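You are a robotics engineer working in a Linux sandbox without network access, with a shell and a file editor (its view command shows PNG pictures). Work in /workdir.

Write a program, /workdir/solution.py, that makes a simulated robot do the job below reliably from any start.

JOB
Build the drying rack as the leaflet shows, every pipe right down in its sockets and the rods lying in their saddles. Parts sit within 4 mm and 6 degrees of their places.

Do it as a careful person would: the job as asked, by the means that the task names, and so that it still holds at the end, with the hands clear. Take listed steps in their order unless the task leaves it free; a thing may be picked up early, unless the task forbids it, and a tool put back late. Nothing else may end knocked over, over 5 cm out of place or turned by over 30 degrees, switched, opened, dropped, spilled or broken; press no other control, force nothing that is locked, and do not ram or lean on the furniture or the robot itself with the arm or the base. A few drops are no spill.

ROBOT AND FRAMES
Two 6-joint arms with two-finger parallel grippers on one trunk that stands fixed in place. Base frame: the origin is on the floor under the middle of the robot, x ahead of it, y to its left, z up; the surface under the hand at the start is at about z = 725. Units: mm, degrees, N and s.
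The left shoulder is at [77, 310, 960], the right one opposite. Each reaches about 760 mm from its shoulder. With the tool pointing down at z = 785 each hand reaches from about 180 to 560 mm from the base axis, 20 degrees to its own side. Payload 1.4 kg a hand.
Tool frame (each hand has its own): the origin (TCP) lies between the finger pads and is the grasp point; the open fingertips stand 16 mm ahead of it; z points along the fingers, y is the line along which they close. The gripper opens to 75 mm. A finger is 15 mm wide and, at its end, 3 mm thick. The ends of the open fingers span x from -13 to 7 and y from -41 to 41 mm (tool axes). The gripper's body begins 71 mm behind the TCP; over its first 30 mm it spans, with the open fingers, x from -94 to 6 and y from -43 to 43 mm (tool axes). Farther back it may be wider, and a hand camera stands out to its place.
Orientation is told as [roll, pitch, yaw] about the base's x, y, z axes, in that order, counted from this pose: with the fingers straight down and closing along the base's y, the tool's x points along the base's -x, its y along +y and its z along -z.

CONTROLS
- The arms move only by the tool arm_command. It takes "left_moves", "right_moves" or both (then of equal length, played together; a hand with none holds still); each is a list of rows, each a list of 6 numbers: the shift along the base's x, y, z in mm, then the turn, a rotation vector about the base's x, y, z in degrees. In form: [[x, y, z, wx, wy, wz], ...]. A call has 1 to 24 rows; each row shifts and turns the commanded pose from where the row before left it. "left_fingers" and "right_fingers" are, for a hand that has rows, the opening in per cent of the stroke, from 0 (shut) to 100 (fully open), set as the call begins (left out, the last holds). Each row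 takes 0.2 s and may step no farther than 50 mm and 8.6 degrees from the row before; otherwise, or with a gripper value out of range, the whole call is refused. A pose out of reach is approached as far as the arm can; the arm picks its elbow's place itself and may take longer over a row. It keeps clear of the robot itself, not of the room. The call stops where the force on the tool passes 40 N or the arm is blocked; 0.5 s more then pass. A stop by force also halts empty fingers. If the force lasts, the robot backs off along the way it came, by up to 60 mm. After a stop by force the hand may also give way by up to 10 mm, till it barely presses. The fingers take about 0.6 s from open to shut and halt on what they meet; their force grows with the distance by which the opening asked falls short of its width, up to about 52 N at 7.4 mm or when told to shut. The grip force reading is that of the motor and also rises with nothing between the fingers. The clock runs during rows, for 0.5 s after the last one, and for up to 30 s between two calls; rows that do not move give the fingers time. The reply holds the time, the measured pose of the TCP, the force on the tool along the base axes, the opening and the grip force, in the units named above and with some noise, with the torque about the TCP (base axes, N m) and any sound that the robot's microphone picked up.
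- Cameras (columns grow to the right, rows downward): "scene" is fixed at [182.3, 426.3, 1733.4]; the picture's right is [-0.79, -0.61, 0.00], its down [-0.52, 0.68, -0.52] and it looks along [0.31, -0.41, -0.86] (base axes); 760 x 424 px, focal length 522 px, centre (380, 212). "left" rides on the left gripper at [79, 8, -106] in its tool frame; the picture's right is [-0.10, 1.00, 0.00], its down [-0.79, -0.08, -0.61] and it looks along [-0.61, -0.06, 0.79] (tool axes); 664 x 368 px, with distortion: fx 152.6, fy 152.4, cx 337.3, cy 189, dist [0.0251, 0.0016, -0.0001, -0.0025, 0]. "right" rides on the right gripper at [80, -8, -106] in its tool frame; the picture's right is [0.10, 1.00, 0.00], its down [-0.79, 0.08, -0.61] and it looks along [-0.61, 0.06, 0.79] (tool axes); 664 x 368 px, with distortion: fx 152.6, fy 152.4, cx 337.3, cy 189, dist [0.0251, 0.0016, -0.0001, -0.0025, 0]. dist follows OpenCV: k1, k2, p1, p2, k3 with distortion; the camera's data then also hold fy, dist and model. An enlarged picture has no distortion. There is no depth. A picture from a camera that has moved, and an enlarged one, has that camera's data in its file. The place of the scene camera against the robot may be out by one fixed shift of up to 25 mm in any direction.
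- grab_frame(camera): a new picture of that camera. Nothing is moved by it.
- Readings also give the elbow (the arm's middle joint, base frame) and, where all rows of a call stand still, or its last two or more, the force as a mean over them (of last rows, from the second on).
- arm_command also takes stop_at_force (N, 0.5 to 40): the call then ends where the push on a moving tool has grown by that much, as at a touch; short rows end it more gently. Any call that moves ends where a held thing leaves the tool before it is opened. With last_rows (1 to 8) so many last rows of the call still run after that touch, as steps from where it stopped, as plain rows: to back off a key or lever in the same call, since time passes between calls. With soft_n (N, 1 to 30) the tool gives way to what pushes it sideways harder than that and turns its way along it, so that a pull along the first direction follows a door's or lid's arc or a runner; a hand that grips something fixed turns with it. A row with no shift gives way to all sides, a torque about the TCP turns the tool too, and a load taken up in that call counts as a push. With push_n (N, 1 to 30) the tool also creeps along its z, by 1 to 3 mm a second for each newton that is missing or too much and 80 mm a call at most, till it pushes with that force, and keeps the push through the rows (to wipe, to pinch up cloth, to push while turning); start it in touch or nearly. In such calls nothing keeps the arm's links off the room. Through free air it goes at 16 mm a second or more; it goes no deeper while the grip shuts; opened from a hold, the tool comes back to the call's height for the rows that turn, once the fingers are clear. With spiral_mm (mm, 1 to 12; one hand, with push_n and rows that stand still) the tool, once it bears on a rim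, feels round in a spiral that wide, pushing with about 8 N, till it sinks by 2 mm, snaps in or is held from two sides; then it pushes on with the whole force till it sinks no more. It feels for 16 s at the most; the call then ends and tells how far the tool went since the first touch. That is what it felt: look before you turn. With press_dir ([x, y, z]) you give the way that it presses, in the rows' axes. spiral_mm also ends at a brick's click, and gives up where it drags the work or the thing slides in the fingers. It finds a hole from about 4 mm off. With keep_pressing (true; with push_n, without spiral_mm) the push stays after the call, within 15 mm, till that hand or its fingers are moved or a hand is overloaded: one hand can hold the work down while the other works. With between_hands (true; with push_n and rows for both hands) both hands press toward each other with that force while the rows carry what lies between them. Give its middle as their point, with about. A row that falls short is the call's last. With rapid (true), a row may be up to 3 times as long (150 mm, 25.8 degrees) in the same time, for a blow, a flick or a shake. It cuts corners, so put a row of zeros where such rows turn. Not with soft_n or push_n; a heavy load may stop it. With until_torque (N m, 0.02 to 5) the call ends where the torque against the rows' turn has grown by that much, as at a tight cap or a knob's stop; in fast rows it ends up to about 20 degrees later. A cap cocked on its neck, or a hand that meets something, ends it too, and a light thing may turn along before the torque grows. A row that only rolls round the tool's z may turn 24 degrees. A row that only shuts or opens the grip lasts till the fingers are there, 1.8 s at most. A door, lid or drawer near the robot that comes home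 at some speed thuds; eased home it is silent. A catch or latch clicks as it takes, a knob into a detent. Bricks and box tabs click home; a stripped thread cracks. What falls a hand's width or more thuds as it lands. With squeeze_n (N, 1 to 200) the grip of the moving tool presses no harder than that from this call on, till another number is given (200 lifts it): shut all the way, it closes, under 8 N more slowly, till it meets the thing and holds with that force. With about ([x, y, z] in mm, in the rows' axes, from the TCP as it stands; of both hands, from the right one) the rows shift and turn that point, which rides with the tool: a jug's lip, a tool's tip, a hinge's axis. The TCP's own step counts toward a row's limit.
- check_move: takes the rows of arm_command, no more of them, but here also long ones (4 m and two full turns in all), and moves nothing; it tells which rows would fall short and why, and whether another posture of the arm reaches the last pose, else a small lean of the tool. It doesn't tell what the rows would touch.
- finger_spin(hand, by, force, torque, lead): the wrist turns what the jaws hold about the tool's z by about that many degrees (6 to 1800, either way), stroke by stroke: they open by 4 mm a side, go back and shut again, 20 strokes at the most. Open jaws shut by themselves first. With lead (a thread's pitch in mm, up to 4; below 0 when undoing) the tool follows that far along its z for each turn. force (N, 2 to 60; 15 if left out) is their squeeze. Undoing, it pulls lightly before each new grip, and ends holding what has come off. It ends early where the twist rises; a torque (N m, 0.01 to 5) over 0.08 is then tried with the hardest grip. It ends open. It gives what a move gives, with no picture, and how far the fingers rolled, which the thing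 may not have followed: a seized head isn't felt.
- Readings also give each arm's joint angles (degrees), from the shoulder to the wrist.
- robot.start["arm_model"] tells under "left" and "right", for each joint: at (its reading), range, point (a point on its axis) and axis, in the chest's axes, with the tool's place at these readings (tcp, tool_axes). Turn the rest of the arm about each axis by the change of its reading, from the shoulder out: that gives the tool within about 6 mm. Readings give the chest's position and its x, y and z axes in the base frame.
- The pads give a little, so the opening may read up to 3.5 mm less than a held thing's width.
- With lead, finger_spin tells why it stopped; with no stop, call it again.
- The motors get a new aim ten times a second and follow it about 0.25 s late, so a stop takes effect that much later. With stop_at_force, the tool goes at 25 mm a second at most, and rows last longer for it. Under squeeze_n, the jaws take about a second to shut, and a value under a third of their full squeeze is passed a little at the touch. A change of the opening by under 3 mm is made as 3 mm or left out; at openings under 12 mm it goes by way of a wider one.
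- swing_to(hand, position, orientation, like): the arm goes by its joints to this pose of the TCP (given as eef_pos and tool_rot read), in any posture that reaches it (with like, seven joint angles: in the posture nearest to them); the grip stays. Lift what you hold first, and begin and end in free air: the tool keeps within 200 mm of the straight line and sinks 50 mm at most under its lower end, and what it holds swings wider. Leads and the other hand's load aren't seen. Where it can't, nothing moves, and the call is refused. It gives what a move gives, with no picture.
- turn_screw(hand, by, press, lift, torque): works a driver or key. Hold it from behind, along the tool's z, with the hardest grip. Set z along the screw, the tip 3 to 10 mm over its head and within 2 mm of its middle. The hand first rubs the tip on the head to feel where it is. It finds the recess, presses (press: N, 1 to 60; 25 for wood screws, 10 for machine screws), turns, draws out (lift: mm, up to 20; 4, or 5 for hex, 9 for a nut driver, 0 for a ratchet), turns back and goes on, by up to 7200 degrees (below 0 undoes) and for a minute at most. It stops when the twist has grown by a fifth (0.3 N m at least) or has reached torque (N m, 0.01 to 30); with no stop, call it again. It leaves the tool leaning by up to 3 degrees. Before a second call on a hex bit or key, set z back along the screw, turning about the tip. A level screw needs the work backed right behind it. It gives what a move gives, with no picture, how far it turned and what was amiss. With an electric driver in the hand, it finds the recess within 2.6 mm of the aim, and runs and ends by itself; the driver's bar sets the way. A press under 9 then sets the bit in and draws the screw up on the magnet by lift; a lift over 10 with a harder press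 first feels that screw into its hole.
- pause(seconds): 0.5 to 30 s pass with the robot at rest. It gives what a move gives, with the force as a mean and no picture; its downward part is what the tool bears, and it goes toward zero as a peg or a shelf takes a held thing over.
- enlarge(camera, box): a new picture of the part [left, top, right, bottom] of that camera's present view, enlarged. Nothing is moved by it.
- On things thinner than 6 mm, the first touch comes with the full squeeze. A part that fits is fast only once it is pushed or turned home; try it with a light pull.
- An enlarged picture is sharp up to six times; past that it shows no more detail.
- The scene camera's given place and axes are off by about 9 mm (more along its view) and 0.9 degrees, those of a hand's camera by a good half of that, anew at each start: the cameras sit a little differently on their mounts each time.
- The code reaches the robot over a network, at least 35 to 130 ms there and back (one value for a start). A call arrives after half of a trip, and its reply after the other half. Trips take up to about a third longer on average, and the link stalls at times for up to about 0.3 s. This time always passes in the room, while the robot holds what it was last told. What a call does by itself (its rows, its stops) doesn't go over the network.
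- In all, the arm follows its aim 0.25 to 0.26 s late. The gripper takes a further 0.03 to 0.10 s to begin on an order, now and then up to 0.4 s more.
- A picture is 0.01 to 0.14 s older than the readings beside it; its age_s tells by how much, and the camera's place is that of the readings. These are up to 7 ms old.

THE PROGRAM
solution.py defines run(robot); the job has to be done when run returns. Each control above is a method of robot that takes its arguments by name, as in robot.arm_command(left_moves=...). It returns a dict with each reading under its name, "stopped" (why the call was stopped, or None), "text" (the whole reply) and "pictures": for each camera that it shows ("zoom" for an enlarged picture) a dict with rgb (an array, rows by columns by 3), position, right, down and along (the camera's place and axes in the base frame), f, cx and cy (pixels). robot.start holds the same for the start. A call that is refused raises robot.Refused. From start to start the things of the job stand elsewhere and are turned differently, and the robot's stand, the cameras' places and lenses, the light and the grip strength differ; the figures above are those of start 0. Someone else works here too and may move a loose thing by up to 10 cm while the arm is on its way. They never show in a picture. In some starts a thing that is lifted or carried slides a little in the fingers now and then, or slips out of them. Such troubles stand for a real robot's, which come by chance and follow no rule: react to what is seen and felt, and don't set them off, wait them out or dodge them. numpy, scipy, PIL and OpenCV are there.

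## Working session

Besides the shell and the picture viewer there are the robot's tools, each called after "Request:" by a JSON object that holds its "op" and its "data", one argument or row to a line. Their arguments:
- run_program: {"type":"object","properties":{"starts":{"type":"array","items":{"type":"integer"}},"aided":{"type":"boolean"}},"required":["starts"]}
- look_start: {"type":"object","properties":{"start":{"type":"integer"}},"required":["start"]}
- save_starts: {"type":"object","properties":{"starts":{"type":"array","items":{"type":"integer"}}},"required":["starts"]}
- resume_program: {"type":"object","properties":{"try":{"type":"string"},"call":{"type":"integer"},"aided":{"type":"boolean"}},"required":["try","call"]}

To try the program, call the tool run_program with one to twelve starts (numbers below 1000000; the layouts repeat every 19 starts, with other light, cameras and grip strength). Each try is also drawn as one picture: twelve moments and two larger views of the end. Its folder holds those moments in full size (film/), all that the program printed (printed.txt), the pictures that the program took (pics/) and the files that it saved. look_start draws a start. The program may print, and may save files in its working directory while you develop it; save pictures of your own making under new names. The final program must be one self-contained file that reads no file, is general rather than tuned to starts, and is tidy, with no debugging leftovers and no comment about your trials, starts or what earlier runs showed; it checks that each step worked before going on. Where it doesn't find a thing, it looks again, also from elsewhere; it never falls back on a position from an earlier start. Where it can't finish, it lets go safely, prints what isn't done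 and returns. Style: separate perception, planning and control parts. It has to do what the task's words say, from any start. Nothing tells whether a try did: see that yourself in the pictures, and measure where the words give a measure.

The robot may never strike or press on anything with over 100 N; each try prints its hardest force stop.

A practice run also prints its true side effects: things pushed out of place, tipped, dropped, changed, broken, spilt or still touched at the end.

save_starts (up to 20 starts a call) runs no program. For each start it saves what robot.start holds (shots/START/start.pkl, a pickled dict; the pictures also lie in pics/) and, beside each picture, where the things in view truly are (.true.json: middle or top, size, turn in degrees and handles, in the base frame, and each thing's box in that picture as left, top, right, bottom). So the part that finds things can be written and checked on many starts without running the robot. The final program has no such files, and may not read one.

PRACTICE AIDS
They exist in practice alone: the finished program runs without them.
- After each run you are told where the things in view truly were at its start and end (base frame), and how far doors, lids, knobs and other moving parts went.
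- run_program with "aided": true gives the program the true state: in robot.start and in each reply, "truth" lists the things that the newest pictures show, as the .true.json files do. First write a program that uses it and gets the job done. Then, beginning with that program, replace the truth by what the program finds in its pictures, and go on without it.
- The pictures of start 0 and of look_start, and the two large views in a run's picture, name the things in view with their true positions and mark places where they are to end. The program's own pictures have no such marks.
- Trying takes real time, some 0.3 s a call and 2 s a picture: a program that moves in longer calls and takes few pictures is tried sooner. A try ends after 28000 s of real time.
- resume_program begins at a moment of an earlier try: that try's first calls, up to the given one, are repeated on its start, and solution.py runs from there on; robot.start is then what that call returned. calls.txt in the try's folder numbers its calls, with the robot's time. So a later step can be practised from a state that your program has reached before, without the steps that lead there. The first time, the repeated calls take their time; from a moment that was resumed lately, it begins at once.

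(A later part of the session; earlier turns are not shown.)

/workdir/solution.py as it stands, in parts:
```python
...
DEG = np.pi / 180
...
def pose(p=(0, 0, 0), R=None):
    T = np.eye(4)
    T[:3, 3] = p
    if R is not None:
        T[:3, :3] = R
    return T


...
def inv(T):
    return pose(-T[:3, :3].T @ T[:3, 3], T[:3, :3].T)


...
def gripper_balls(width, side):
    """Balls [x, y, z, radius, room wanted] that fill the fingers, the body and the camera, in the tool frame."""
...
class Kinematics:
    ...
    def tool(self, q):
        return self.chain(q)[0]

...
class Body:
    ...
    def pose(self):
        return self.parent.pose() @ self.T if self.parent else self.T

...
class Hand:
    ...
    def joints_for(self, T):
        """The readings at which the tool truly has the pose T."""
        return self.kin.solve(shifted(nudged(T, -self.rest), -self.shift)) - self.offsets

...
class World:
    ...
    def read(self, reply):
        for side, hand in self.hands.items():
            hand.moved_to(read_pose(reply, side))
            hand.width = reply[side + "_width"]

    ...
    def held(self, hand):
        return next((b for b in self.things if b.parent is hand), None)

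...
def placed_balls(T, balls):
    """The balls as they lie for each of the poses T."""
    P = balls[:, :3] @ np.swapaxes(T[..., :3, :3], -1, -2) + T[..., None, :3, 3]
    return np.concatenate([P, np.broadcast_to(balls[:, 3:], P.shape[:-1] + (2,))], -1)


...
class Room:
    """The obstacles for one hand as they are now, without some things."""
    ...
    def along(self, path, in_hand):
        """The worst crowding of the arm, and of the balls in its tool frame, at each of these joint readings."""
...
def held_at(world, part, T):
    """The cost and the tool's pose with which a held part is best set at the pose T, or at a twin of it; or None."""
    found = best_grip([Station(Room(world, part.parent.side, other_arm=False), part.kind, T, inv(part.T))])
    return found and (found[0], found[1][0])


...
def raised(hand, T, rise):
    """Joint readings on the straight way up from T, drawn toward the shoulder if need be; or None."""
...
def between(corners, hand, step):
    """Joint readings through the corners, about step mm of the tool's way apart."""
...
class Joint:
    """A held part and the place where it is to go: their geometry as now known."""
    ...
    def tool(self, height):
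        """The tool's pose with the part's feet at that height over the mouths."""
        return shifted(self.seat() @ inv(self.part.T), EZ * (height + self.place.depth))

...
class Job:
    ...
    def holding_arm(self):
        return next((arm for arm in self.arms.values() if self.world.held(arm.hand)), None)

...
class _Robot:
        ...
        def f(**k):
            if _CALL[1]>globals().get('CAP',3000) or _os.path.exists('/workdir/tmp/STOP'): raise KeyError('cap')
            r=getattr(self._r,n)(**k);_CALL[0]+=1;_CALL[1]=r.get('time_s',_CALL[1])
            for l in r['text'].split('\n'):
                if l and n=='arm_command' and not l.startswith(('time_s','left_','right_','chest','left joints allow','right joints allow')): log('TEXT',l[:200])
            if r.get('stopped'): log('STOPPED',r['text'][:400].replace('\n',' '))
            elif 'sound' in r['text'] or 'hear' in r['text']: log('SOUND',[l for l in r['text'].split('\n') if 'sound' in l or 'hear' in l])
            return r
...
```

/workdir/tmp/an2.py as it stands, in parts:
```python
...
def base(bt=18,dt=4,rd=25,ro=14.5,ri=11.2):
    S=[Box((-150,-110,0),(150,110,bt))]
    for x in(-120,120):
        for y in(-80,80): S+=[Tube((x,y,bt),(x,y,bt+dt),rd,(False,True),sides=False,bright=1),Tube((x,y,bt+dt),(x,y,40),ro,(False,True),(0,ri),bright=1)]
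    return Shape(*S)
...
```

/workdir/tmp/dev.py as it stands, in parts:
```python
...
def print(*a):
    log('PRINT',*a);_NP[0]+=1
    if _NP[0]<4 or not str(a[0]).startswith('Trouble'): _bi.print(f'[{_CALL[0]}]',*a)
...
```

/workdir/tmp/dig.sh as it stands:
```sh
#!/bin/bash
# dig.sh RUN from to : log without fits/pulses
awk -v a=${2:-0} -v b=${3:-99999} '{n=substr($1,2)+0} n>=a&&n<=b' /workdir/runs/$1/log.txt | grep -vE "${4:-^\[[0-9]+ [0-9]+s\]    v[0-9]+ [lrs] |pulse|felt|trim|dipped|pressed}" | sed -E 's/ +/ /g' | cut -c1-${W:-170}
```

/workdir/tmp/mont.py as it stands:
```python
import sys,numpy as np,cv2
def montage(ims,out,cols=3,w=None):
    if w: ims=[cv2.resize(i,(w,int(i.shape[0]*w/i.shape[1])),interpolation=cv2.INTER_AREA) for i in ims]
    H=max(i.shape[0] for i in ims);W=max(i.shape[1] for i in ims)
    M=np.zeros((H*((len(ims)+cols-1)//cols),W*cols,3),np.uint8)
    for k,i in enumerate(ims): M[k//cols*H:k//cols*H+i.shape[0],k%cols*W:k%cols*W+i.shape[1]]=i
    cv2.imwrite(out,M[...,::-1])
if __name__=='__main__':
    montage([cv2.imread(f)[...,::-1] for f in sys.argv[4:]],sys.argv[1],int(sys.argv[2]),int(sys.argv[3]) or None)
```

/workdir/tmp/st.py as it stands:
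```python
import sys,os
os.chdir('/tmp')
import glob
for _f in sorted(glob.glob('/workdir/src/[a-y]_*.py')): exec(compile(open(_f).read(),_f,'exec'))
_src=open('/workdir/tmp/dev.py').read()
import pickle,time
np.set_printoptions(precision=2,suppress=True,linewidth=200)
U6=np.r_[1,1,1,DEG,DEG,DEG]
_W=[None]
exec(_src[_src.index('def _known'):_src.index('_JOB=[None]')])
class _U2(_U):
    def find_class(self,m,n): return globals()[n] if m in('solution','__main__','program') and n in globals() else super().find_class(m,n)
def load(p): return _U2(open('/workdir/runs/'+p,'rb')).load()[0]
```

View /tmp/m.png

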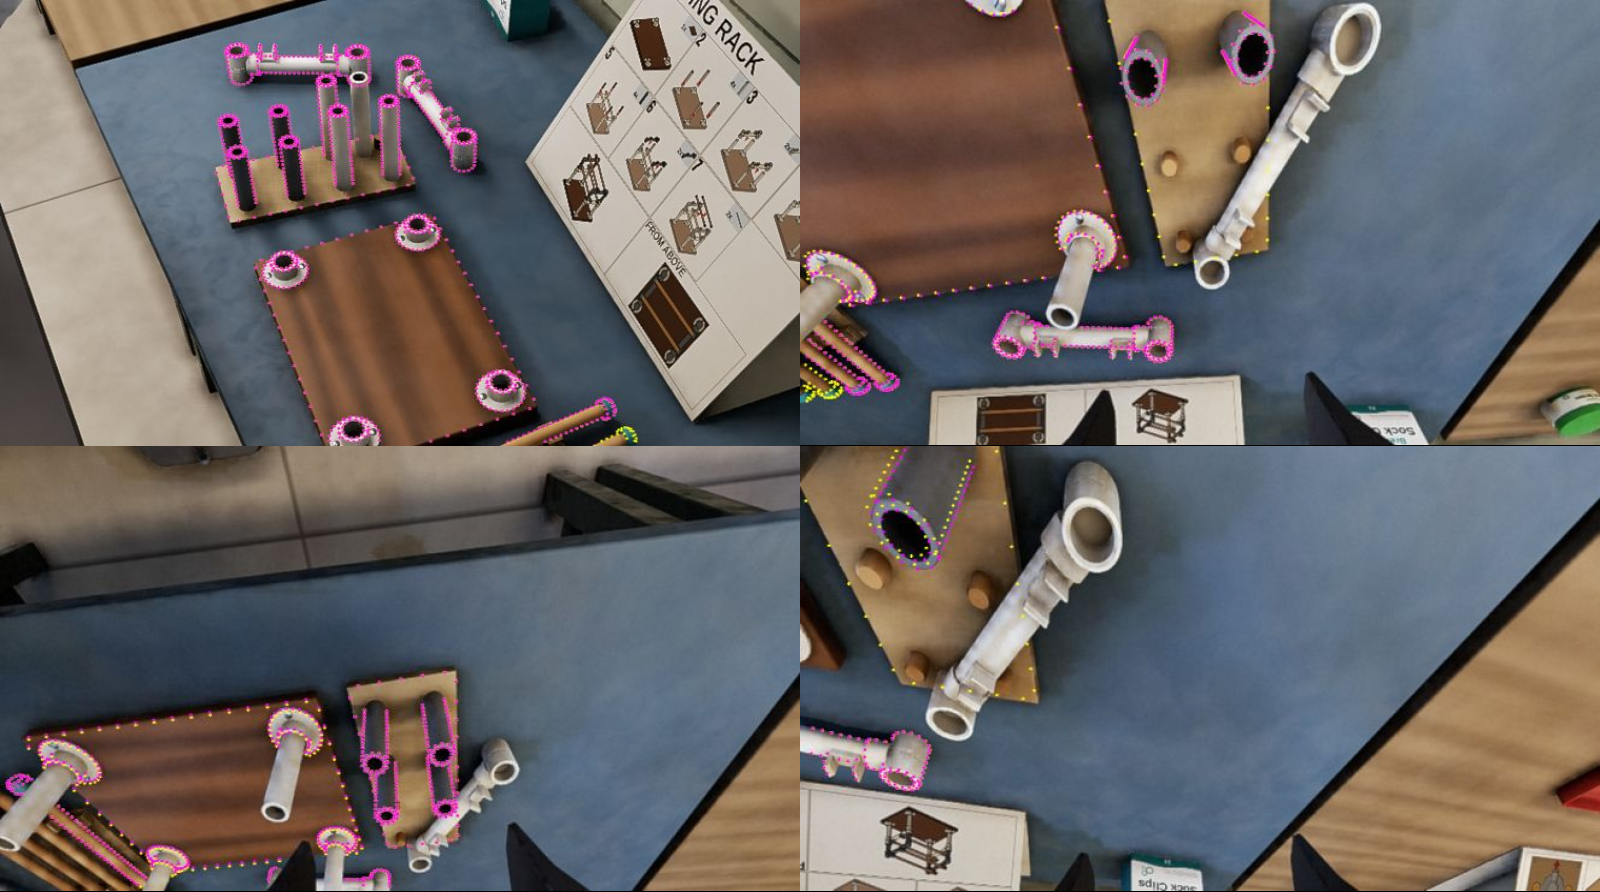

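```bash
cd /workdir; tmp/dig.sh 021_start204 296 372 'pulse|felt|trim|\?|long pipe|base|rod|rail|stops so|block|dipped|pressed|short pipe#1[0-9] s0.[6-9]' | head -40; python3 - <<'EOF'
import json
for n in (6,16):
    for t in json.load(open(f'/workdir/shots/{n}/pics/000_scene.true.json'))['things']:
        if 'rail' in t['name'] or 'rod' in t['name']: print(n,t['name'],t['centre'],t['yaw'])
EOF
```

```text
[298 539s] SEATED right [True] [ 0.8 0.5 2.4 -0. -0.4]
[298 539s] PICK right short pipe#18 [290.8 229. 779.4] lean 30 grip [-3. -0. 1.] 
[302 548s] v86 r f469 short pipe#18 s0.52 w0.24 n172 sh1.00 z4.2 d[-1.5 4.7 3.7 0.7 0. -0.1]
[303 550s] TEXT right hand out of reach, approached as far as the arm can: row 2 (row 2: the arm would meet the robot's body; short by 5.0 mm and 0.0 degrees)
[305 551s] TEXT right hand out of reach, approached as far as the arm can: row 1 (row 1: the arm would meet the robot's body; short by 18.0 mm and 3.0 degrees)
[307 554s] TEXT right hand out of reach, approached as far as the arm can: row 1 (row 1: the arm can't take that pose from this posture; short by 10.0 mm and 1.0 degrees)
[308 555s] TEXT right hand out of reach, approached as far as the arm can: row 1 (row 1: the arm can't take that pose from this posture; short by 19.0 mm and 1.0 degrees)
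[311 560s] FORGET short pipe#18 [284.4 247.6 780.3]
[311 560s] PRINT Trouble: a short pipe is not where it should be.
[311 560s] RECOVER Lost('a short pipe is not where it should be') File "solution.py", line 2062, in fetch self.worker.pick(self.arms[move.side], move.part, move.grip) ~~~
[313 563s] SURVEY (array([284.4, 247.6, 725. ]),)
[319 582s] v89 l f298 short pipe#20 s0.80 w0.75 n52 sh0.91 z0.1 d[ 0. 0. -0.1 -0. 0. 0. ]
[319 582s] v89 l f298 short pipe#21 s0.26 w0.07 n55 sh0.95 z1.4 d[ 0.5 3.2 -0.2 0.1 0. -0.1]
[321 588s] v90 l f291 short pipe#20 s0.75 w0.64 n52 sh0.90 z0.1 d[ 0. -0. 0. 0. -0. -0.]
[321 588s] v90 l f291 short pipe#21 s0.70 w0.68 n52 sh0.91 z0.2 d[ 0.1 -0. -0.1 -0. -0. 0.2]
[321 588s] PICK right short pipe#18 [292.1 228.3 779.5] lean 30 grip [-3. 0. 1.] 
[328 612s] TEXT right hand out of reach, approached as far as the arm can: row 2 (row 2: the arm would meet the robot's body; short by 6.0 mm and 0.0 degrees)
[330 613s] TEXT right hand out of reach, approached as far as the arm can: row 4 (row 4: the arm would meet the robot's body; short by 7.0 mm and 0.0 degrees)
[336 622s] FORGET short pipe#18 [319.5 169.6 791.3]
[336 622s] PRINT Trouble: a short pipe is not where it should be.
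[336 622s] RECOVER Lost('a short pipe is not where it should be') File "solution.py", line 2062, in fetch self.worker.pick(self.arms[move.side], move.part, move.grip) ~~~
[338 625s] SURVEY (array([319.5, 169.6, 725. ]),)
[340 629s] TEXT right hand out of reach, approached as far as the arm can: row 2 (row 2: joint 4 at its end (1 is at the shoulder); short by 17.0 mm and 1.0 degrees)
[345 644s] v94 l f287 short pipe#20 s0.62 w0.53 n52 sh0.91 z0.2 d[ 0. 0. -0. -0. 0. -0.]
[345 644s] v94 l f287 short pipe#21 s0.78 w0.75 n52 sh0.90 z0.5 d[-0. 0. -0.2 -0.1 -0.1 0.4]
[347 649s] v95 l f284 short pipe#20 s0.80 w0.79 n52 sh0.90 z0.5 d[ 0. 0.1 -0. -0.1 0. -0. ]
[347 649s] v95 l f284 short pipe#21 s0.80 w0.76 n52 sh0.90 z0.7 d[ 0. 0.1 -0.2 -0.1 -0.1 0.2]
[347 649s] PICK right short pipe#18 [291. 229.6 779.5] lean 30 grip [-3. 0. 1.] 
[354 676s] TEXT right hand out of reach, approached as far as the arm can: row 3 (row 3: the arm would meet the robot's body; short by 9.0 mm and 1.0 degrees)
[356 677s] TEXT right hand out of reach, approached as far as the arm can: row 1 (row 1: the arm would meet the robot's body; short by 6.0 mm and 1.0 degrees)
[357 678s] TEXT right hand out of reach, approached as far as the arm can: row 5 (row 5: the arm would meet the robot's body; short by 4.0 mm and 0.0 degrees)
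[358 680s] TEXT right hand out of reach, approached as far as the arm can: row 3 (row 3: the arm would meet the robot's body; short by 21.0 mm and 2.0 degrees)
[359 681s] TEXT right hand out of reach, approached as far as the arm can: row 2 (row 2: the arm would meet the robot's body; short by 29.0 mm and 3.0 degrees)
[360 682s] TEXT right hand out of reach, approached as far as the arm can: row 2 (row 2: the arm would meet the robot's body; short by 39.0 mm and 3.0 degrees)
[361 682s] TEXT right hand out of reach, approached as far as the arm can: row 1 (row 1: the arm would meet the robot's body; short by 7.0 mm and 1.0 degrees)
[365 687s] picked w 19.9 [18. -0.5 33.4]
[365 687s] INSERT right short pipe [-120. 80. 181.5] [468.3 -79.8 906.5]
[365 687s] PRINT Trouble: no clear way.
[365 687s] RECOVER Failed('no clear way') File "solution.py", line 2071, in fit seat = worker.insert(arm, place, found[1]).seat() ~~~~~~~~~~~~~^^^^^^^^^^^^^^^^^^^^^^ File
[370 704s] v99 l f304 short pipe#20 s0.84 w0.82 n52 sh0.90 z1.7 d[-0.2 0.9 1.1 -0. 0.1 -0. ]
6 tee rail [555.0, 480.0, 750.0] -82.0
6 drying rod [411.0, 0.0, 748.0] -4.0
6 tee rail [531.0, 561.0, 750.0] -89.0
6 drying rod [409.0, -40.0, 748.0] -4.0
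6 elbow rail [444.0, -254.0, 750.0] -75.0
6 drying rod [406.0, -80.0, 748.0] -4.0
6 elbow rail [525.0, -391.0, 750.0] -112.0
16 tee rail [354.0, 164.0, 750.0] -15.0
16 drying rod [446.0, -125.0, 735.0] 1.0
16 tee rail [474.0, 463.0, 750.0] -83.0
16 drying rod [510.0, -190.0, 748.0] 1.0
16 elbow rail [497.0, -323.0, 750.0] -87.0
16 drying rod [510.0, -230.0, 748.0] 1.0
16 elbow rail [574.0, -461.0, 750.0] 43.0
```

```bash
cd /workdir; tmp/dig.sh 021_start206 218 300 '\] +v[0-9]+ [lrs] |pulse|felt|trim|stops so|dipped|pressed' | head -30;  tmp/dig.sh 021_start206 690 840 '\] +v[0-9]+ [lrs] |pulse|felt|trim|stops so|TEXT' | head -70
```

```text
[218 384s] SEATED right [True] [ 0.1 -0.5 0.7 0. 0. ]
[218 384s] PICK left tee rail#24 [475.2 463.8 746.6] lean 20 grip [-3. 0. 1.] 
[224 400s] FORGET tee rail#24 [475.2 463.8 746.6]
[224 400s] PRINT Trouble: a tee rail is not where it should be.
[224 400s] RECOVER Lost('a tee rail is not where it should be') File "solution.py", line 2062, in fetch self.worker.pick(self.arms[move.side], move.part, move.grip) ~~~~~
[226 404s] SURVEY (array([475.2, 463.8, 725. ]),)
[229 412s] v60 NEW tee rail#24 s0.69 w0.59 [572.2 466.3 746.9]
[231 419s] SURVEYED [('base', 19, 562, 67, 725), ('block', 3, 586, 310, 725), ('long pipe#9', 6, 640, 189, 803), ('long pipe#10', 6, 645, -51, 804), ('long pipe#11', 7, 4
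[231 419s] PICK left tee rail#24 [572.4 466.3 746.8] lean 20 grip [-3. 0. 1.] 
[244 442s] picked w 20.3 [-3.8 -0.1 0.5]
[244 442s] INSERT left tee rail [120. 0. 137.] [559.9 187.3 862. ]
[255 460s] LOWER lean 21 [ 0.8 -0.4 7.6 1.1 -0.1 4.7] [-3.6 -0.1 0.6]
[261 466s] -> True [ 0.9 -0.6 -19.5 1.2 -0.4 -20.1] [-2.6, 0.2, 0.1]
[264 470s] SEATED left [True] [-0.3 0.3 -0.1 -0.2 0.1]
[264 470s] PICK left rod#22 [ 436.2 -118.6 746.6] lean 32 grip [-3. -0. 8.] 
[268 479s] PRINT Trouble: a rod has moved.
[268 479s] RECOVER Failed('a rod has moved') File "solution.py", line 2062, in fetch self.worker.pick(self.arms[move.side], move.part, move.grip) ~~~~~~~~~~~~~~~~^^^^^^^^
[270 483s] PICK right rod#19 [ 512.1 -269.8 748.8] lean 30 grip [-3. -0. 8.] 
[285 512s] picked w 12.5 [-3.5 -0.2 9.9]
[285 512s] INSERT right rod [ 0. -40. 158.] [602.3 68.1 883. ]
[691 1137s] SEATED right [True] [-0.4 -0.6 1.3 0. -0.3]
[691 1137s] PICK right rod#18 [ 511.2 -189.7 748.6] lean 20 grip [-3. 0. 8.] 
[704 1157s] picked w 12.5 [-2.4 -0. 10.2]
[704 1157s] INSERT right rod [ 0. -40. 247.] [602.8 67.8 972. ]
[743 1215s] LOWER lean 55 [-0.3 0.5 8.7 0.4 -0.1 8.9] [-4. -0.1 12.1]
[744 1217s] dipped [594.5 59.5 992.4] [0.3, -0.7, 0.5]
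[745 1218s] pressed 3 0 [593.7 58.7 988.9] [1.0, 0.2, 3.0]
[746 1221s] pressed 5 10 [594.5 58.2 985.6] [1.0, 0.8, 8.0]
[747 1225s] pressed 5 16 [595.7 63. 985.3] [-1.4, -1.6, 4.4]
[749 1228s] pressed 6 0 [594.9 60.7 985. ] [-1.2, -1.9, 7.4]
[750 1231s] pressed 6 10 [595.9 61.8 984.9] [-3.0, -2.2, 5.7]
[752 1232s] -> False [ 3.2 0.5 -5.2 0.8 0.6 -7.7] [-0.8, 0.1, 1.7]
[765 1248s] LOWER lean 56 [ 0.2 2. 7.7 -0. 2.6 10.2] [-2.9 -0.2 12. ]
[766 1250s] dipped [595.7 63.6 992.7] [-2.8, -1.2, -1.0]
[767 1251s] pressed 3 0 [594.7 62.4 988.6] [-2.0, -0.8, 2.0]
[768 1254s] pressed 5 10 [594.5 62.8 985.4] [-0.7, -0.8, 4.5]
[770 1256s] pressed 6 0 [594.9 61.3 984.8] [0.0, -0.8, 5.7]
[771 1260s] pressed 6 10 [595.9 63.8 984.8] [-1.2, -0.6, 5.7]
[773 1261s] -> False [ 2.7 1.5 -5.4 1.2 2.1 -8.3] [0.2, -0.2, 0.3]
[794 1286s] LOWER lean 55 [-1. -1.7 6.8 -1.2 -3. 7.3] [-11.9 -0.1 19.1]
[795 1288s] dipped [592.5 45.6 995. ] [-0.7, 0.3, -0.1]
[796 1289s] pressed 3 0 [592. 45.6 991.9] [1.9, 0.3, 3.9]
[797 1292s] pressed 5 10 [591.6 46.7 984.7] [0.8, -0.5, 4.3]
[799 1295s] STOPPED time_s: 1295.3 left_eef_pos: [200.3, 550.4, 1046.1] left_tool_rot: [-0.3, -18.4, 61.0] left_force: [0.4, -0.3, 0.1] left_torque: [-0.01, -0.01, -0.02]
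[799 1295s] PRINT Trouble: stopped in row 3 (right hand): the arm was blocked; the commanded pose is now the measured one.
[799 1295s] RECOVER Stopped('stopped in row 3 (right hand): the arm was blocked; the commanded pose is now the measured one') "solution.py", line 2000, in lower arm.press
[806 1312s] SEATED left [None, None, None, None, True, True, True, True, None, None, None, None, True, True] [-0.4 -1.9 1.1 0.3 -0.4] [ 0.3 -1.6 1.3 -0.3 0. ]
[806 1312s] INSERT right rod [ 0. -40. 247.] [602.7 67.9 972. ]
[823 1344s] LOWER lean 55 [ 0.4 -0.3 4.9 -0.6 -0.6 8.5] [-10.3 -0.1 18.4]
[824 1346s] dipped [595.1 51.1 987.6] [-1.6, -1.7, 0.7]
[826 1349s] STOPPED time_s: 1349.2 left_eef_pos: [173.2, 499.7, 1037.5] left_tool_rot: [-0.1, -18.0, 61.0] left_force: [0.2, 0.2, -0.4] left_torque: [-0.01, -0.01, 0.01] 
[826 1349s] PRINT Trouble: stopped in row 5 (right hand): the arm was blocked; the commanded pose is now the measured one.
[826 1349s] RECOVER Stopped('stopped in row 5 (right hand): the arm was blocked; the commanded pose is now the measured one') "solution.py", line 2000, in lower arm.press
[833 1366s] SEATED left [None, None, None, None, True, True, True, True, None, None, None, None, True, True] [-0.3 -1.2 1.8 0. 1.1] [ 0.3 -1.6 1.2 -0.3 -0.1]
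[833 1366s] INSERT right rod [ 0. -40. 247.] [602.7 68. 972. ]
```

```bash
cd /workdir; tmp/dig.sh 021_start199 316 420 'pulse|felt|trim|stops so|TEXT|\?|base' | grep -E "LOWER|->|rod#|rail#" | head -34; tmp/dig.sh 021_start206 704 753 'pulse|felt|trim|stops so|TEXT|\?|base' | grep -E "rod#|rail#" | head -24
```

```text
[316 550s] v87 r f215 rod#20 s0.81 w0.81 n103 sh0.45 z0.5 d[ 0.1 -0.1 0.5 0. 0.1 0. ]
[321 562s] v88 r f211 tee rail#17 s0.73 w0.71 n38 sh0.15 z0.4 d[-0.2 -0.1 0.2 -0.1 -0.1 0. ]
[321 562s] v88 r f211 tee rail#18 s0.58 w0.53 n62 sh0.36 z0.6 d[0.2 0.1 0.4 0.3 0. 0.6]
[321 562s] v88 r f211 rod#20 s0.77 w0.77 n101 sh0.45 z0.8 d[ 0.1 0.1 0.1 -0.5 -0.1 -0. ]
[322 562s] v89 s f3478 tee rail#17 s0.80 w0.76 n41 sh0.14 z0.5 d[ 0.5 -0.6 -0.8 0. -0. 0. ]
[322 562s] v89 s f3478 tee rail#18 s0.66 w0.61 n312 sh0.90 z1.4 d[ 0.2 0. -0.4 -1. -0.6 0.3]
[322 562s] v89 s f3478 rod#20 s0.73 w0.24 n98 sh0.40 z1.2 d[-1. 1.6 -0.5 -0.1 -0.1 -0. ]
[324 565s] v90 r f211 tee rail#17 s0.69 w0.57 n31 sh0.12 z1.6 d[ 0.4 -0.6 -0.4 0.2 0. 0.2]
[324 565s] v90 r f211 tee rail#18 s0.46 w0.41 n61 sh0.35 z0.8 d[ 0.4 -0.3 0.3 0. 0.1 -0.1]
[324 565s] v90 r f211 rod#20 s0.73 w0.73 n102 sh0.46 z0.6 d[-0. 0.1 0.1 -0. -0. 0.1]
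[332 575s] v91 r f211 tee rail#17 s0.62 w0.60 n34 sh0.13 z1.0 d[-0.4 0.2 0.3 -0.1 -0. -0.1]
[332 575s] v91 r f211 tee rail#18 s0.57 w0.54 n54 sh0.31 z0.8 d[-0.4 0.1 -0.3 0.2 -0. 0.2]
[332 575s] v91 r f211 rod#20 s0.75 w0.75 n102 sh0.46 z0.6 d[ 0. 0.1 0.1 -0. -0. 0. ]
[339 586s] LOWER lean 24 [1.2 0.5 6.9 1.4 0.7 7. ] [-3.8 -0.1 8.2]
[347 599s] v92 r f211 tee rail#17 s0.65 w0.43 n30 sh0.11 z2.1 d[-0.2 0.9 0.2 -0.2 -0. -0.2]
[347 599s] v92 r f211 tee rail#18 s0.44 w0.40 n68 sh0.39 z1.0 d[ 0.8 0.5 -0. -0. 0. 0. ]
[347 599s] v92 r f211 rod#20 s0.64 w0.64 n93 sh0.42 z1.1 d[-0.1 -0.1 0.2 -0.1 -0. -0.2]
[347 599s] -> False [ 1.2 1.1 -5.7 -2.1 -0. -8.3] [-0.2, -1.5, 2.2]
[350 603s] v93 r f214 tee rail#17 s0.52 w0.52 n25 sh0.10 z0.5 d[ 0.1 -0.2 -0. 0.1 -0. 0.2]
[350 603s] v93 r f214 tee rail#18 s0.51 w0.45 n62 sh0.36 z1.8 d[-0.7 -0. -1.6 -0.1 -0.2 0.5]
[350 603s] v93 r f214 rod#20 s0.74 w0.74 n103 sh0.46 z1.5 d[ 0.3 -0.7 -0.2 -2. -0.4 -0.8]
[352 606s] v94 r f213 tee rail#18 s0.47 w0.43 n64 sh0.37 z1.3 d[ 0.6 -0.5 0.8 0.4 0.2 -0.2]
[352 606s] v94 r f213 rod#20 s0.73 w0.73 n102 sh0.45 z0.4 d[-0. -0.1 0.1 -0.1 -0. 0. ]
[360 617s] v95 r f211 tee rail#17 s0.80 w0.80 n18 sh0.06 z0.0 d[-0. -0. 0. -0. -0. -0.]
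[360 617s] v95 r f211 tee rail#18 s0.45 w0.43 n60 sh0.35 z1.0 d[-0.5 0.2 -0.4 0.5 0. 0.2]
[360 617s] v95 r f211 rod#20 s0.72 w0.72 n101 sh0.45 z0.3 d[-0. 0.1 0.1 -0.1 -0. -0. ]
[367 628s] LOWER lean 25 [0.5 2.2 9.5 1.4 0.2 8.2] [-2.8 -0.1 8. ]
[375 641s] v96 r f211 tee rail#17 s0.69 w0.69 n24 sh0.08 z1.1 d[ 0.2 0.5 -0. -0.1 0. -0.1]
[375 641s] v96 r f211 tee rail#18 s0.43 w0.36 n66 sh0.38 z1.3 d[ 0.4 -0.6 1. 0.8 0.2 -0.2]
[375 641s] v96 r f211 rod#20 s0.72 w0.72 n92 sh0.41 z0.9 d[-0.1 0.2 0.1 -0.1 -0. -0.1]
[375 641s] -> False [ 0.5 2.1 -4.8 -1.9 -1.1 -8.8] [-0.4, -1.3, 2.4]
[380 649s] v97 r f216 tee rail#18 s0.48 w0.43 n56 sh0.33 z1.5 d[-0.5 0. -1.2 0.3 0.2 0.8]
[380 649s] v97 r f216 rod#20 s0.72 w0.72 n104 sh0.46 z1.0 d[ 0.1 -0.2 -0.1 -1.4 -0.2 -0.6]
[381 649s] v98 s f3478 tee rail#17 s0.71 w0.70 n40 sh0.14 z0.7 d[ 0.9 -0.9 -1.1 0. 0. 0. ]
[704 1157s] v163 r f235 rod#18 s0.89 w0.89 n93 sh0.40 z0.6 d[-0. -0.1 0.2 -0. -0.2 0.2]
[709 1170s] v164 r f217 elbow rail#20 s0.69 w0.69 n16 sh0.06 z1.3 d[-0. 1.4 0.3 -0.2 -0. 0.2]
[709 1170s] v164 r f217 rod#18 s0.82 w0.82 n84 sh0.39 z0.9 d[ 0.3 0.1 -0.1 -0.3 -0. -0.4]
[710 1170s] v165 s f1362 elbow rail#20 s0.58 w0.41 n50 sh0.25 z0.8 d[-0.7 0.4 0.8 -0. -0. 0.1]
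[710 1170s] v165 s f1362 elbow rail#21 s0.61 w0.55 n166 sh0.79 z2.0 d[ 0.6 -0.5 1.7 0. -0.3 0. ]
[710 1170s] v165 s f1362 rod#18 s0.72 w0.28 n111 sh0.48 z1.4 d[ 1. 2.2 0.1 -0.5 0.1 -0.3]
[712 1172s] v166 r f222 elbow rail#20 s0.58 w0.16 n55 sh0.18 z1.0 d[-0.5 2.1 1.7 0.8 0.4 -0.4]
[712 1172s] v166 r f222 rod#18 s0.76 w0.76 n89 sh0.41 z1.3 d[ 0.1 -0.1 0.1 -0.2 -0. 0. ]
[721 1184s] v167 r f222 elbow rail#20 s0.81 w0.81 n26 sh0.09 z2.0 d[-0.5 -2.1 1.2 -0.1 0.4 0.1]
[721 1184s] v167 r f222 rod#18 s0.82 w0.81 n86 sh0.40 z0.5 d[-0. -0.1 0.1 -0. -0. -0.1]
[733 1202s] v168 r f225 elbow rail#20 s0.74 w0.74 n13 sh0.05 z1.5 d[ 0.2 1.5 -0.3 -0.1 -0.1 -0. ]
[733 1202s] v168 r f225 rod#18 s0.71 w0.71 n88 sh0.40 z0.4 d[-0.1 -0. 0.1 -0.2 -0. -0.3]
[734 1202s] v169 s f1317 elbow rail#20 s0.36 w0.28 n56 sh0.27 z2.4 d[-2.3 0.1 -3.2 1.8 -4.1 -0.6]
[734 1202s] v169 s f1317 elbow rail#21 s0.62 w0.53 n168 sh0.84 z3.3 d[-1.4 -0.7 -1. 0. -0.2 0.1]
[734 1202s] v169 s f1317 rod#18 s0.69 w0.21 n110 sh0.49 z1.1 d[ 0.8 1.1 0.3 -0.2 0.1 -0.3]
[736 1205s] v170 r f224 elbow rail#20 s0.96 w0.96 n18 sh0.06 z0.9 d[ 0.3 -1.4 -0.9 -0. 0.1 -0.4]
[736 1205s] v170 r f224 rod#18 s0.72 w0.72 n86 sh0.40 z0.3 d[ 0.1 -0.1 -0.1 0. 0. -0. ]
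[752 1232s] v171 r f218 elbow rail#20 s0.65 w0.65 n30 sh0.09 z0.4 d[-0.2 0.9 0.7 -0. -0. 0.1]
[752 1232s] v171 r f218 rod#18 s0.72 w0.72 n81 sh0.38 z0.6 d[-0. -0.2 0.1 -0.1 -0. -0.2]
```

```bash
cd /workdir/runs; python3 ../tmp/mont.py /tmp/m.png 3 600 021_start199/v089.jpg 021_start199/v091.jpg 021_start199/v092.jpg 021_start206/v165.jpg 021_start206/v170.jpg 021_start206/v171.jpg
```

```text
(no output)
```

View /tmp/m.png

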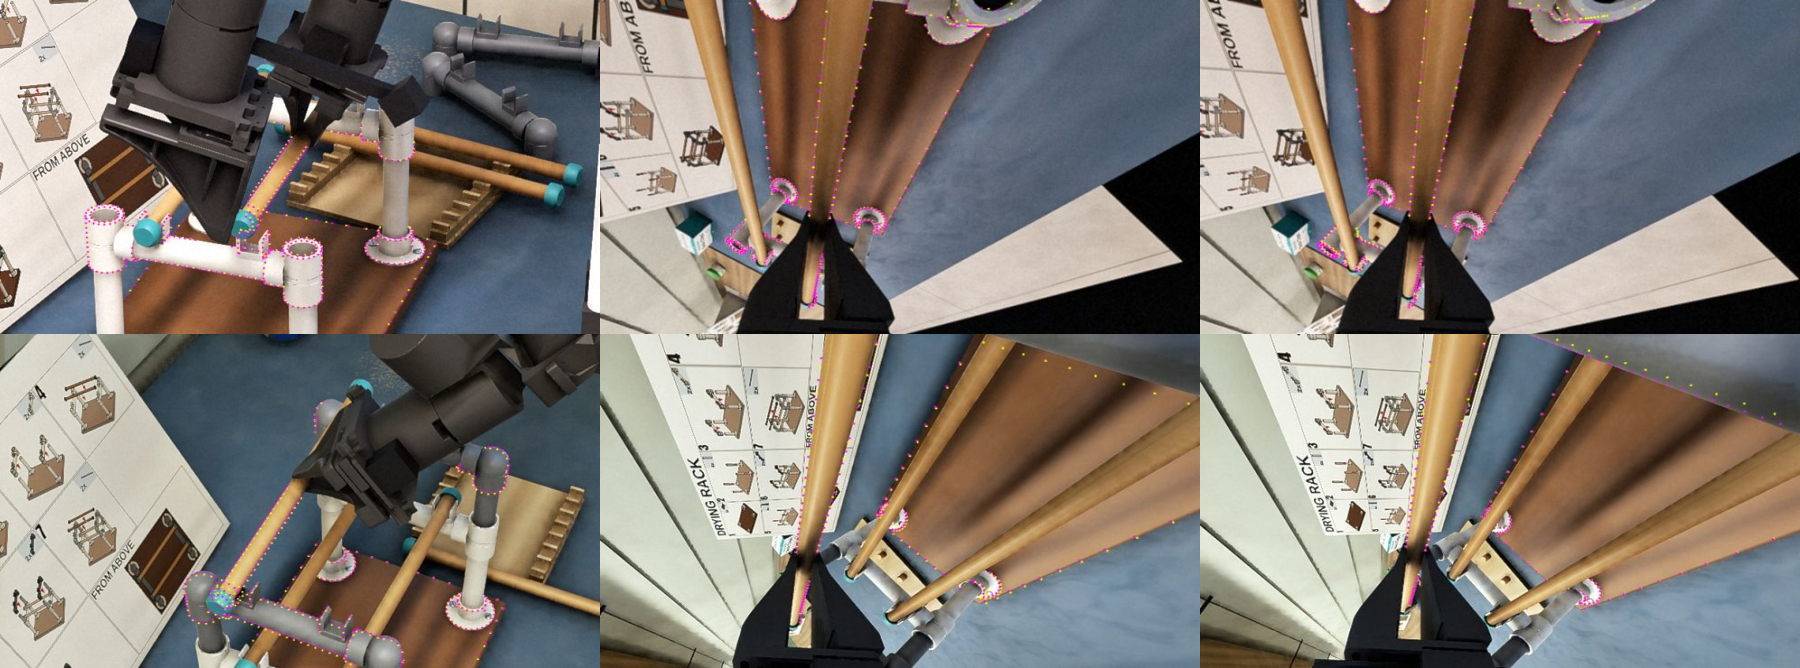

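```bash
cd /workdir; tmp/dig.sh 021_start201 41 110 '\] +v[0-9]+ [lrs] |pulse|stops so|TEXT|RECOVER|STOPPED' | head -36; tmp/dig.sh 021_start190 496 545 'base|rod|tee|pulse|felt|trim|stops so|TEXT|RECOVER' | head -40
```

```text
[41 114s] picked w 20.2 [31.2 -0.2 13.6]
[41 114s] INSERT left long pipe [120. -80. 77.5] [657.7 -90.1 802.5]
[44 122s] felt [0.27 1.89 0.75 1.1 0.65 0.63]
[50 128s] trim 4.2 -> 0.8 in 2
[50 128s] LOWER lean 71 [ 1.7 -1.5 7.1] [29.3 -0.2 14.6]
[51 130s] dipped [654.1 -89.5 850.9] [-0.5, 0.1, 0.8]
[52 131s] pressed 3 0 [653.4 -89.4 844. ] [2.5, -1.2, 0.4]
[54 134s] PRINT Trouble: stopped in row 3 (left hand): the arm was blocked; the commanded pose is now the measured one.
[60 154s] INSERT left long pipe [120. -80. 77.5] [658.1 -90. 802.5]
[66 178s] felt [0.29 2.08 1.35 1.05 0.67 0.72]
[72 183s] trim 1.1 -> 0.8 in 1
[75 187s] trim 2.0 -> 0.4 in 2
[75 187s] LOWER lean 71 [ 2.1 -1.2 7.9] [29.1 -0.1 14.5]
[76 188s] dipped [654.3 -88.4 851.5] [-1.3, 0.5, 1.4]
[77 190s] pressed 3 0 [653.1 -88.6 845.9] [2.0, -0.4, 1.5]
[80 194s] PRINT Trouble: stopped in row 5 (left hand): the arm was blocked; the commanded pose is now the measured one.
[87 215s] INSERT left long pipe [120. -80. 77.5] [658.3 -90.2 802.5]
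[94 239s] felt [0.26 1.71 0.62 0.9 0.7 0.63]
[100 245s] trim 4.2 -> 0.2 in 2
[100 245s] LOWER lean 71 [ 1.6 -1.3 6.8] [29.3 -0.1 15.2]
[101 246s] dipped [652.4 -89.4 855.7] [-1.1, -0.5, -0.1]
[102 248s] pressed 3 0 [652.1 -89.2 853.1] [0.1, 0.0, 1.7]
[103 253s] pressed 5 10 [648.9 -89.6 834. ] [2.4, -0.8, 3.5]
[104 254s] pressed 6 0 [648.7 -89.4 832.4] [0.6, -1.2, 7.9]
[106 256s] -> True [ -4.3 0.5 -18.9] [-1.7, 1.6, 2.0]
[109 260s] SEATED left [True] [ 0. -0. 1.3 -0.2 0.2]
[109 260s] PICK left long pipe#10 [636.2 255.5 794.6] lean 40 grip [-3. -0. 1.] 
[497 878s] pressed 6 0 [ 459.2 -182.2 921.9] [-0.9, 0.1, 5.9]
[499 879s] v121 r f359 short pipe#14 s0.70 w0.60 n39 sh0.32 z0.4 d[ 0. 0.1 -0.1 -0. -0. -0. ]
[499 879s] -> True [ -0.6 -0.3 -19.5] [0.1, 0.5, 0.9]
[502 883s] v122 r f449 short pipe#14 s0.72 w0.70 n140 sh0.77 z0.7 d[ 0.6 0.1 0.2 -0.1 0.3 0. ]
[502 883s] SEATED right [True] [ 1.1 -0.5 0.9 -0. 0.3]
[502 883s] PICK left short pipe#16 [530.5 214. 779.7] lean 10 grip [-4.8 0. -9.3] 
[504 891s] PRINT Trouble: no clear way.
[505 892s] PICK left short pipe#16 [530.5 214. 779.7] lean 10 grip [-4.8 -0. -9.3] 
[510 903s] v123 l f510 short pipe#16 s0.73 w0.58 n141 sh0.73 z1.4 d[-1. 0.2 -1.2 0.3 0.2 0. ]
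[512 905s] v124 l f457 short pipe#16 s0.68 w0.55 n192 sh0.99 z3.8 d[ 0.7 2.5 0.9 0.1 -0.3 -0. ]
[517 912s] v125 l f495 short pipe#16 s0.71 w0.70 n62 sh0.30 z0.7 d[-0.8 -0.3 -0.2 0.2 -0.4 -0. ]
[517 912s] picked w 20.2 [-4.1 -0. -9.2]
[517 912s] INSERT left short pipe [-120. 80. 181.5] [389.9 -35.3 906.5]
[521 921s] v126 l f351 short pipe#16 s0.56 w0.48 n49 sh0.30 z0.3 d[-0.1 0.1 -0. 0. -0.1 -0. ]
[521 921s] v126 l f351 short pipe#16? s0.56 w0.49 n49 sh0.30 z0.4 d[-0.3 0.1 0.1 0. -0.2 -0. ]
[523 923s] v127 l f355 short pipe#16 s0.46 w0.44 n49 sh0.30 z0.1 d[-0. 0. -0. 0. 0. -0.]
[523 923s] v127 l f355 short pipe#16? s0.46 w0.43 n49 sh0.30 z0.1 d[ 0.1 -0. -0.1 0. 0.1 -0. ]
[528 929s] v128 l f351 short pipe#16 s0.58 w0.57 n49 sh0.30 z0.3 d[-0.1 0.1 0.1 -0. -0.1 0. ]
[528 929s] v128 l f351 short pipe#16? s0.60 w0.59 n48 sh0.29 z0.2 d[-0.3 0.1 0.3 -0.1 -0.3 0. ]
[533 936s] LOWER lean 10 [ 1. -0.6 7.3] [-4. 0. -9.2]
[534 938s] dipped [387.4 -33.9 904.9] [-1.2, 0.3, 0.2]
[536 941s] pressed 6 0 [387.5 -33.6 901.5] [-2.7, 2.1, 7.4]
[537 944s] pressed 6 10 [388. -33.2 901.5] [-0.1, -0.5, 10.6]
[539 945s] v129 l f376 short pipe#16 s0.62 w0.62 n26 sh0.15 z0.3 d[-0.2 0. 0.2 -0. -0.1 0. ]
[539 945s] -> False [ -0.5 0.5 -14.5] [0.0, -0.7, 4.1]
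[542 948s] v130 l f347 short pipe#16 s0.63 w0.57 n49 sh0.30 z0.1 d[-0.1 0. 0. -0. -0.1 0. ]
[544 951s] v131 l f358 short pipe#16 s0.58 w0.58 n50 sh0.29 z0.4 d[-0.2 0. 0.2 -0. -0.1 0. ]
[544 951s] v131 l f358 short pipe#16? s0.57 w0.57 n50 sh0.29 z0.4 d[-1. 0.2 0.9 -0.2 -0.6 0. ]
```

```bash
cd /workdir; grep -h "RECOVER Failed('no clear way" runs/021_start{190,196,201,204,206}/log.txt | sed -E 's/ +/ /g; s/[~^]+//g; s/File "solution.py", //g' | cut -c1-330 | awk '!s[substr($0,30,200)]++' | head; cat > /tmp/a.py <<'EOF'
exec(open('/workdir/tmp/st.py').read())
import glob
def dbg(w,side,T,balls):
    room=Room(w,side);hand=room.hand
    start, ends = hand.pose(), [hand.q, hand.joints_for(T)]
    wide = balls * (1, 1, 1, 1, 0) + (0, 0, 0, 0, 22)
    print(' from',start[:3,3],hand.q/DEG,'to',T[:3,3],ends[1]/DEG,room.along(ends,balls));low=max(start[2,3],T[2,3])
    for top in (None, low, low + 30, low + 60, low + 100, low + 150, low + 200):
        up, down = [[q] if top is None else raised(hand, X, top - X[2, 3]) for X, q in zip((start, T), ends)]
        if not(up and down): print('   ',top,'none',bool(up),bool(down));continue
        print('   ',top,'up',room.along(ends + between(up, hand, 15) + between(down, hand, 15), balls).max().round(2),'across',room.along(up[-1:] + between([up[-1], down[-1]], hand, 15), wide).round(1))
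for r,c in (('196',433),('201',449),('204',365),('204',609),('204',501)):
    cs=sorted(int(f.split('/s')[-1][:-4]) for f in glob.glob(f'/workdir/runs/021_start{r}/s*.pkl'));c=max(x for x in cs if x<=c)
    job=load(f'021_start{r}/s{c}.pkl');w=job.world;arm=job.holding_arm();print(r,c,arm and arm.side,[a.side for a in job.worker.parked])
    if arm:
        part=w.held(arm.hand);pl=job.target;f=held_at(w,part,w.base.pose()@pl.T);pl.home=inv(w.base.pose())@f[1]@part.T
        dbg(w,arm.side,Joint(w,part,pl).tool(25),np.vstack([gripper_balls(arm.hand.width,arm.side),placed_balls(part.T,part.kind.balls)]))
EOF
python3 /tmp/a.py | cut -c1-220
```

```text
[504 891s] RECOVER Failed('no clear way') line 2062, in fetch self.worker.pick(self.arms[move.side], move.part, move.grip)  line 2193, in g r=f(self,*a,**k) line 1925, in pick self.go(arm, shifted(T, way_out(T) * 50), opening=open_width(part.kind))  line 1826, in go raise Failed("no clear way") 
[833 1392s] RECOVER Failed('no clear way') .go(arm, shifted(T, way_out(T) * 50), opening=open_width(part.kind))  line 1819, in go self.park(self.other(arm))  line 1837, in park self.go(arm, rest_pose(self.world, arm.side, focus), alone=False)  line 1826, in go raise Failed("no clear way") 
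[433 780s] RECOVER Failed('no clear way') line 2071, in fit seat = worker.insert(arm, place, found[1]).seat()  line 2193, in g r=f(self,*a,**k) line 1962, in insert self.go(arm, joint.tool(25))  line 1826, in go raise Failed("no clear way") 
[609 1100s] RECOVER Failed('no clear way') line 2071, in fit seat = worker.insert(arm, place, found[1]).seat()  line 2193, in g r=f(self,*a,**k) line 1962, in insert self.go(arm, joint.tool(25))  line 1826, in go raise Failed("no clear way") 
[642 1161s] RECOVER Failed('no clear way') line 2062, in fetch self.worker.pick(self.arms[move.side], move.part, move.grip)  line 2193, in g r=f(self,*a,**k) line 1925, in pick self.go(arm, shifted(T, way_out(T) * 50), opening=open_width(part.kind))  line 1826, in go raise Failed("no clear way") 
[888 1492s] RECOVER Failed('no clear way') ution.py", line 2107, in inspect if self.worker.go_to_view(arm, middle, 400, []):  line 1842, in go_to_view self.park(self.other(arm))  line 1837, in park self.go(arm, rest_pose(self.world, arm.side, focus), alone=False)  line 1826, in go raise Failed("no clear way") 
196 433 left ['right']
 from [474.05 356.49 834.19] [-9.3  40.58 82.84 51.62 95.95 41.69] to [445.33 128.16 974.33] [ 24.88  37.14  56.21  83.38  80.8  -57.23] [0. 0.]
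    None up 0.0 across [0.  0.  0.  0.1 0.3 0.6 0.8 0.9 1.1 1.3 1.4 1.4 1.3 1.3 1.3 1.6 1.6 1.4 1.3 1.3 1.4 1.4 1.4 1.3 1.2 1.3 1.5 1.6 1.4 1.1 0.7 0.5 0.3]
    974.3300222660166 none True False
    1004.3300222660166 none True False
    1034.3300222660166 none False False
    1074.3300222660166 none False False
    1124.3300222660166 none False False
    1174.3300222660166 none False False
201 447 None ['left']
204 365 right ['left']
 from [290.13 227.63 850.8 ] [ 70.92  62.9   38.77  51.89 110.78  39.38] to [466.48 -78.26 991.37] [ 35.6   41.36  44.72  86.36 120.94  83.87] [0. 0.]
    None up 0.0 across [0.  0.  0.  0.  0.  0.  0.  0.  0.  0.  0.  0.  0.  0.4 0.8 1.3 1.5 1.4 1.  0.5 0.  0.5 1.  1.4 1.2 1.  0.6 0.3]
    991.3671677904798 none True False
    1021.3671677904798 none True False
    1051.36716779048 none True False
    1091.36716779048 none True False
    1141.36716779048 none False False
    1191.36716779048 none False False
204 609 right ['left']
 from [ 348.89 -234.79  792.04] [ 11.48  26.09 117.9   33.45  90.08  13.8 ] to [ 382.39   66.12 1019.49] [41.48 40.7  42.42 76.99 79.42 61.08] [0. 0.]
    None up 0.0 across [0.  0.  0.  0.  0.  0.  0.  0.  0.  0.5 1.  1.4 1.5 1.8 1.9 1.6 1.5 1.2 0.9 1.  1.4 1.5 1.3 0.9 0.8 0.9 0.9 0.5 0. ]
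    1019.4882130423366 none False True
    1049.4882130423366 none False True
    1079.4882130423366 none False False
    1119.4882130423366 none False False
    1169.4882130423366 none False False
    1219.4882130423366 none False False
204 501 left ['right']
 from [273.26 283.63 836.46] [  3.54  24.95 116.25  57.83  89.09   2.56] to [283.49 143.26 973.96] [ 56.27   4.41 107.09  74.1  107.81 -66.26] [0. 0.]
    None up 0.0 across [0.  0.  0.  0.  0.  0.  0.  0.  0.  0.  0.  0.  0.  0.  0.  0.  0.  0.  0.  0.  0.  0.  0.3 0.5 0.8 1.  1.  0.8 0.6 0.3]
    973.9574998560101 none False True
    1003.9574998560101 none False True
    1033.9574998560101 none False False
    1073.9574998560101 none False False
    1123.9574998560101 none False False
    1173.9574998560101 none False False
```

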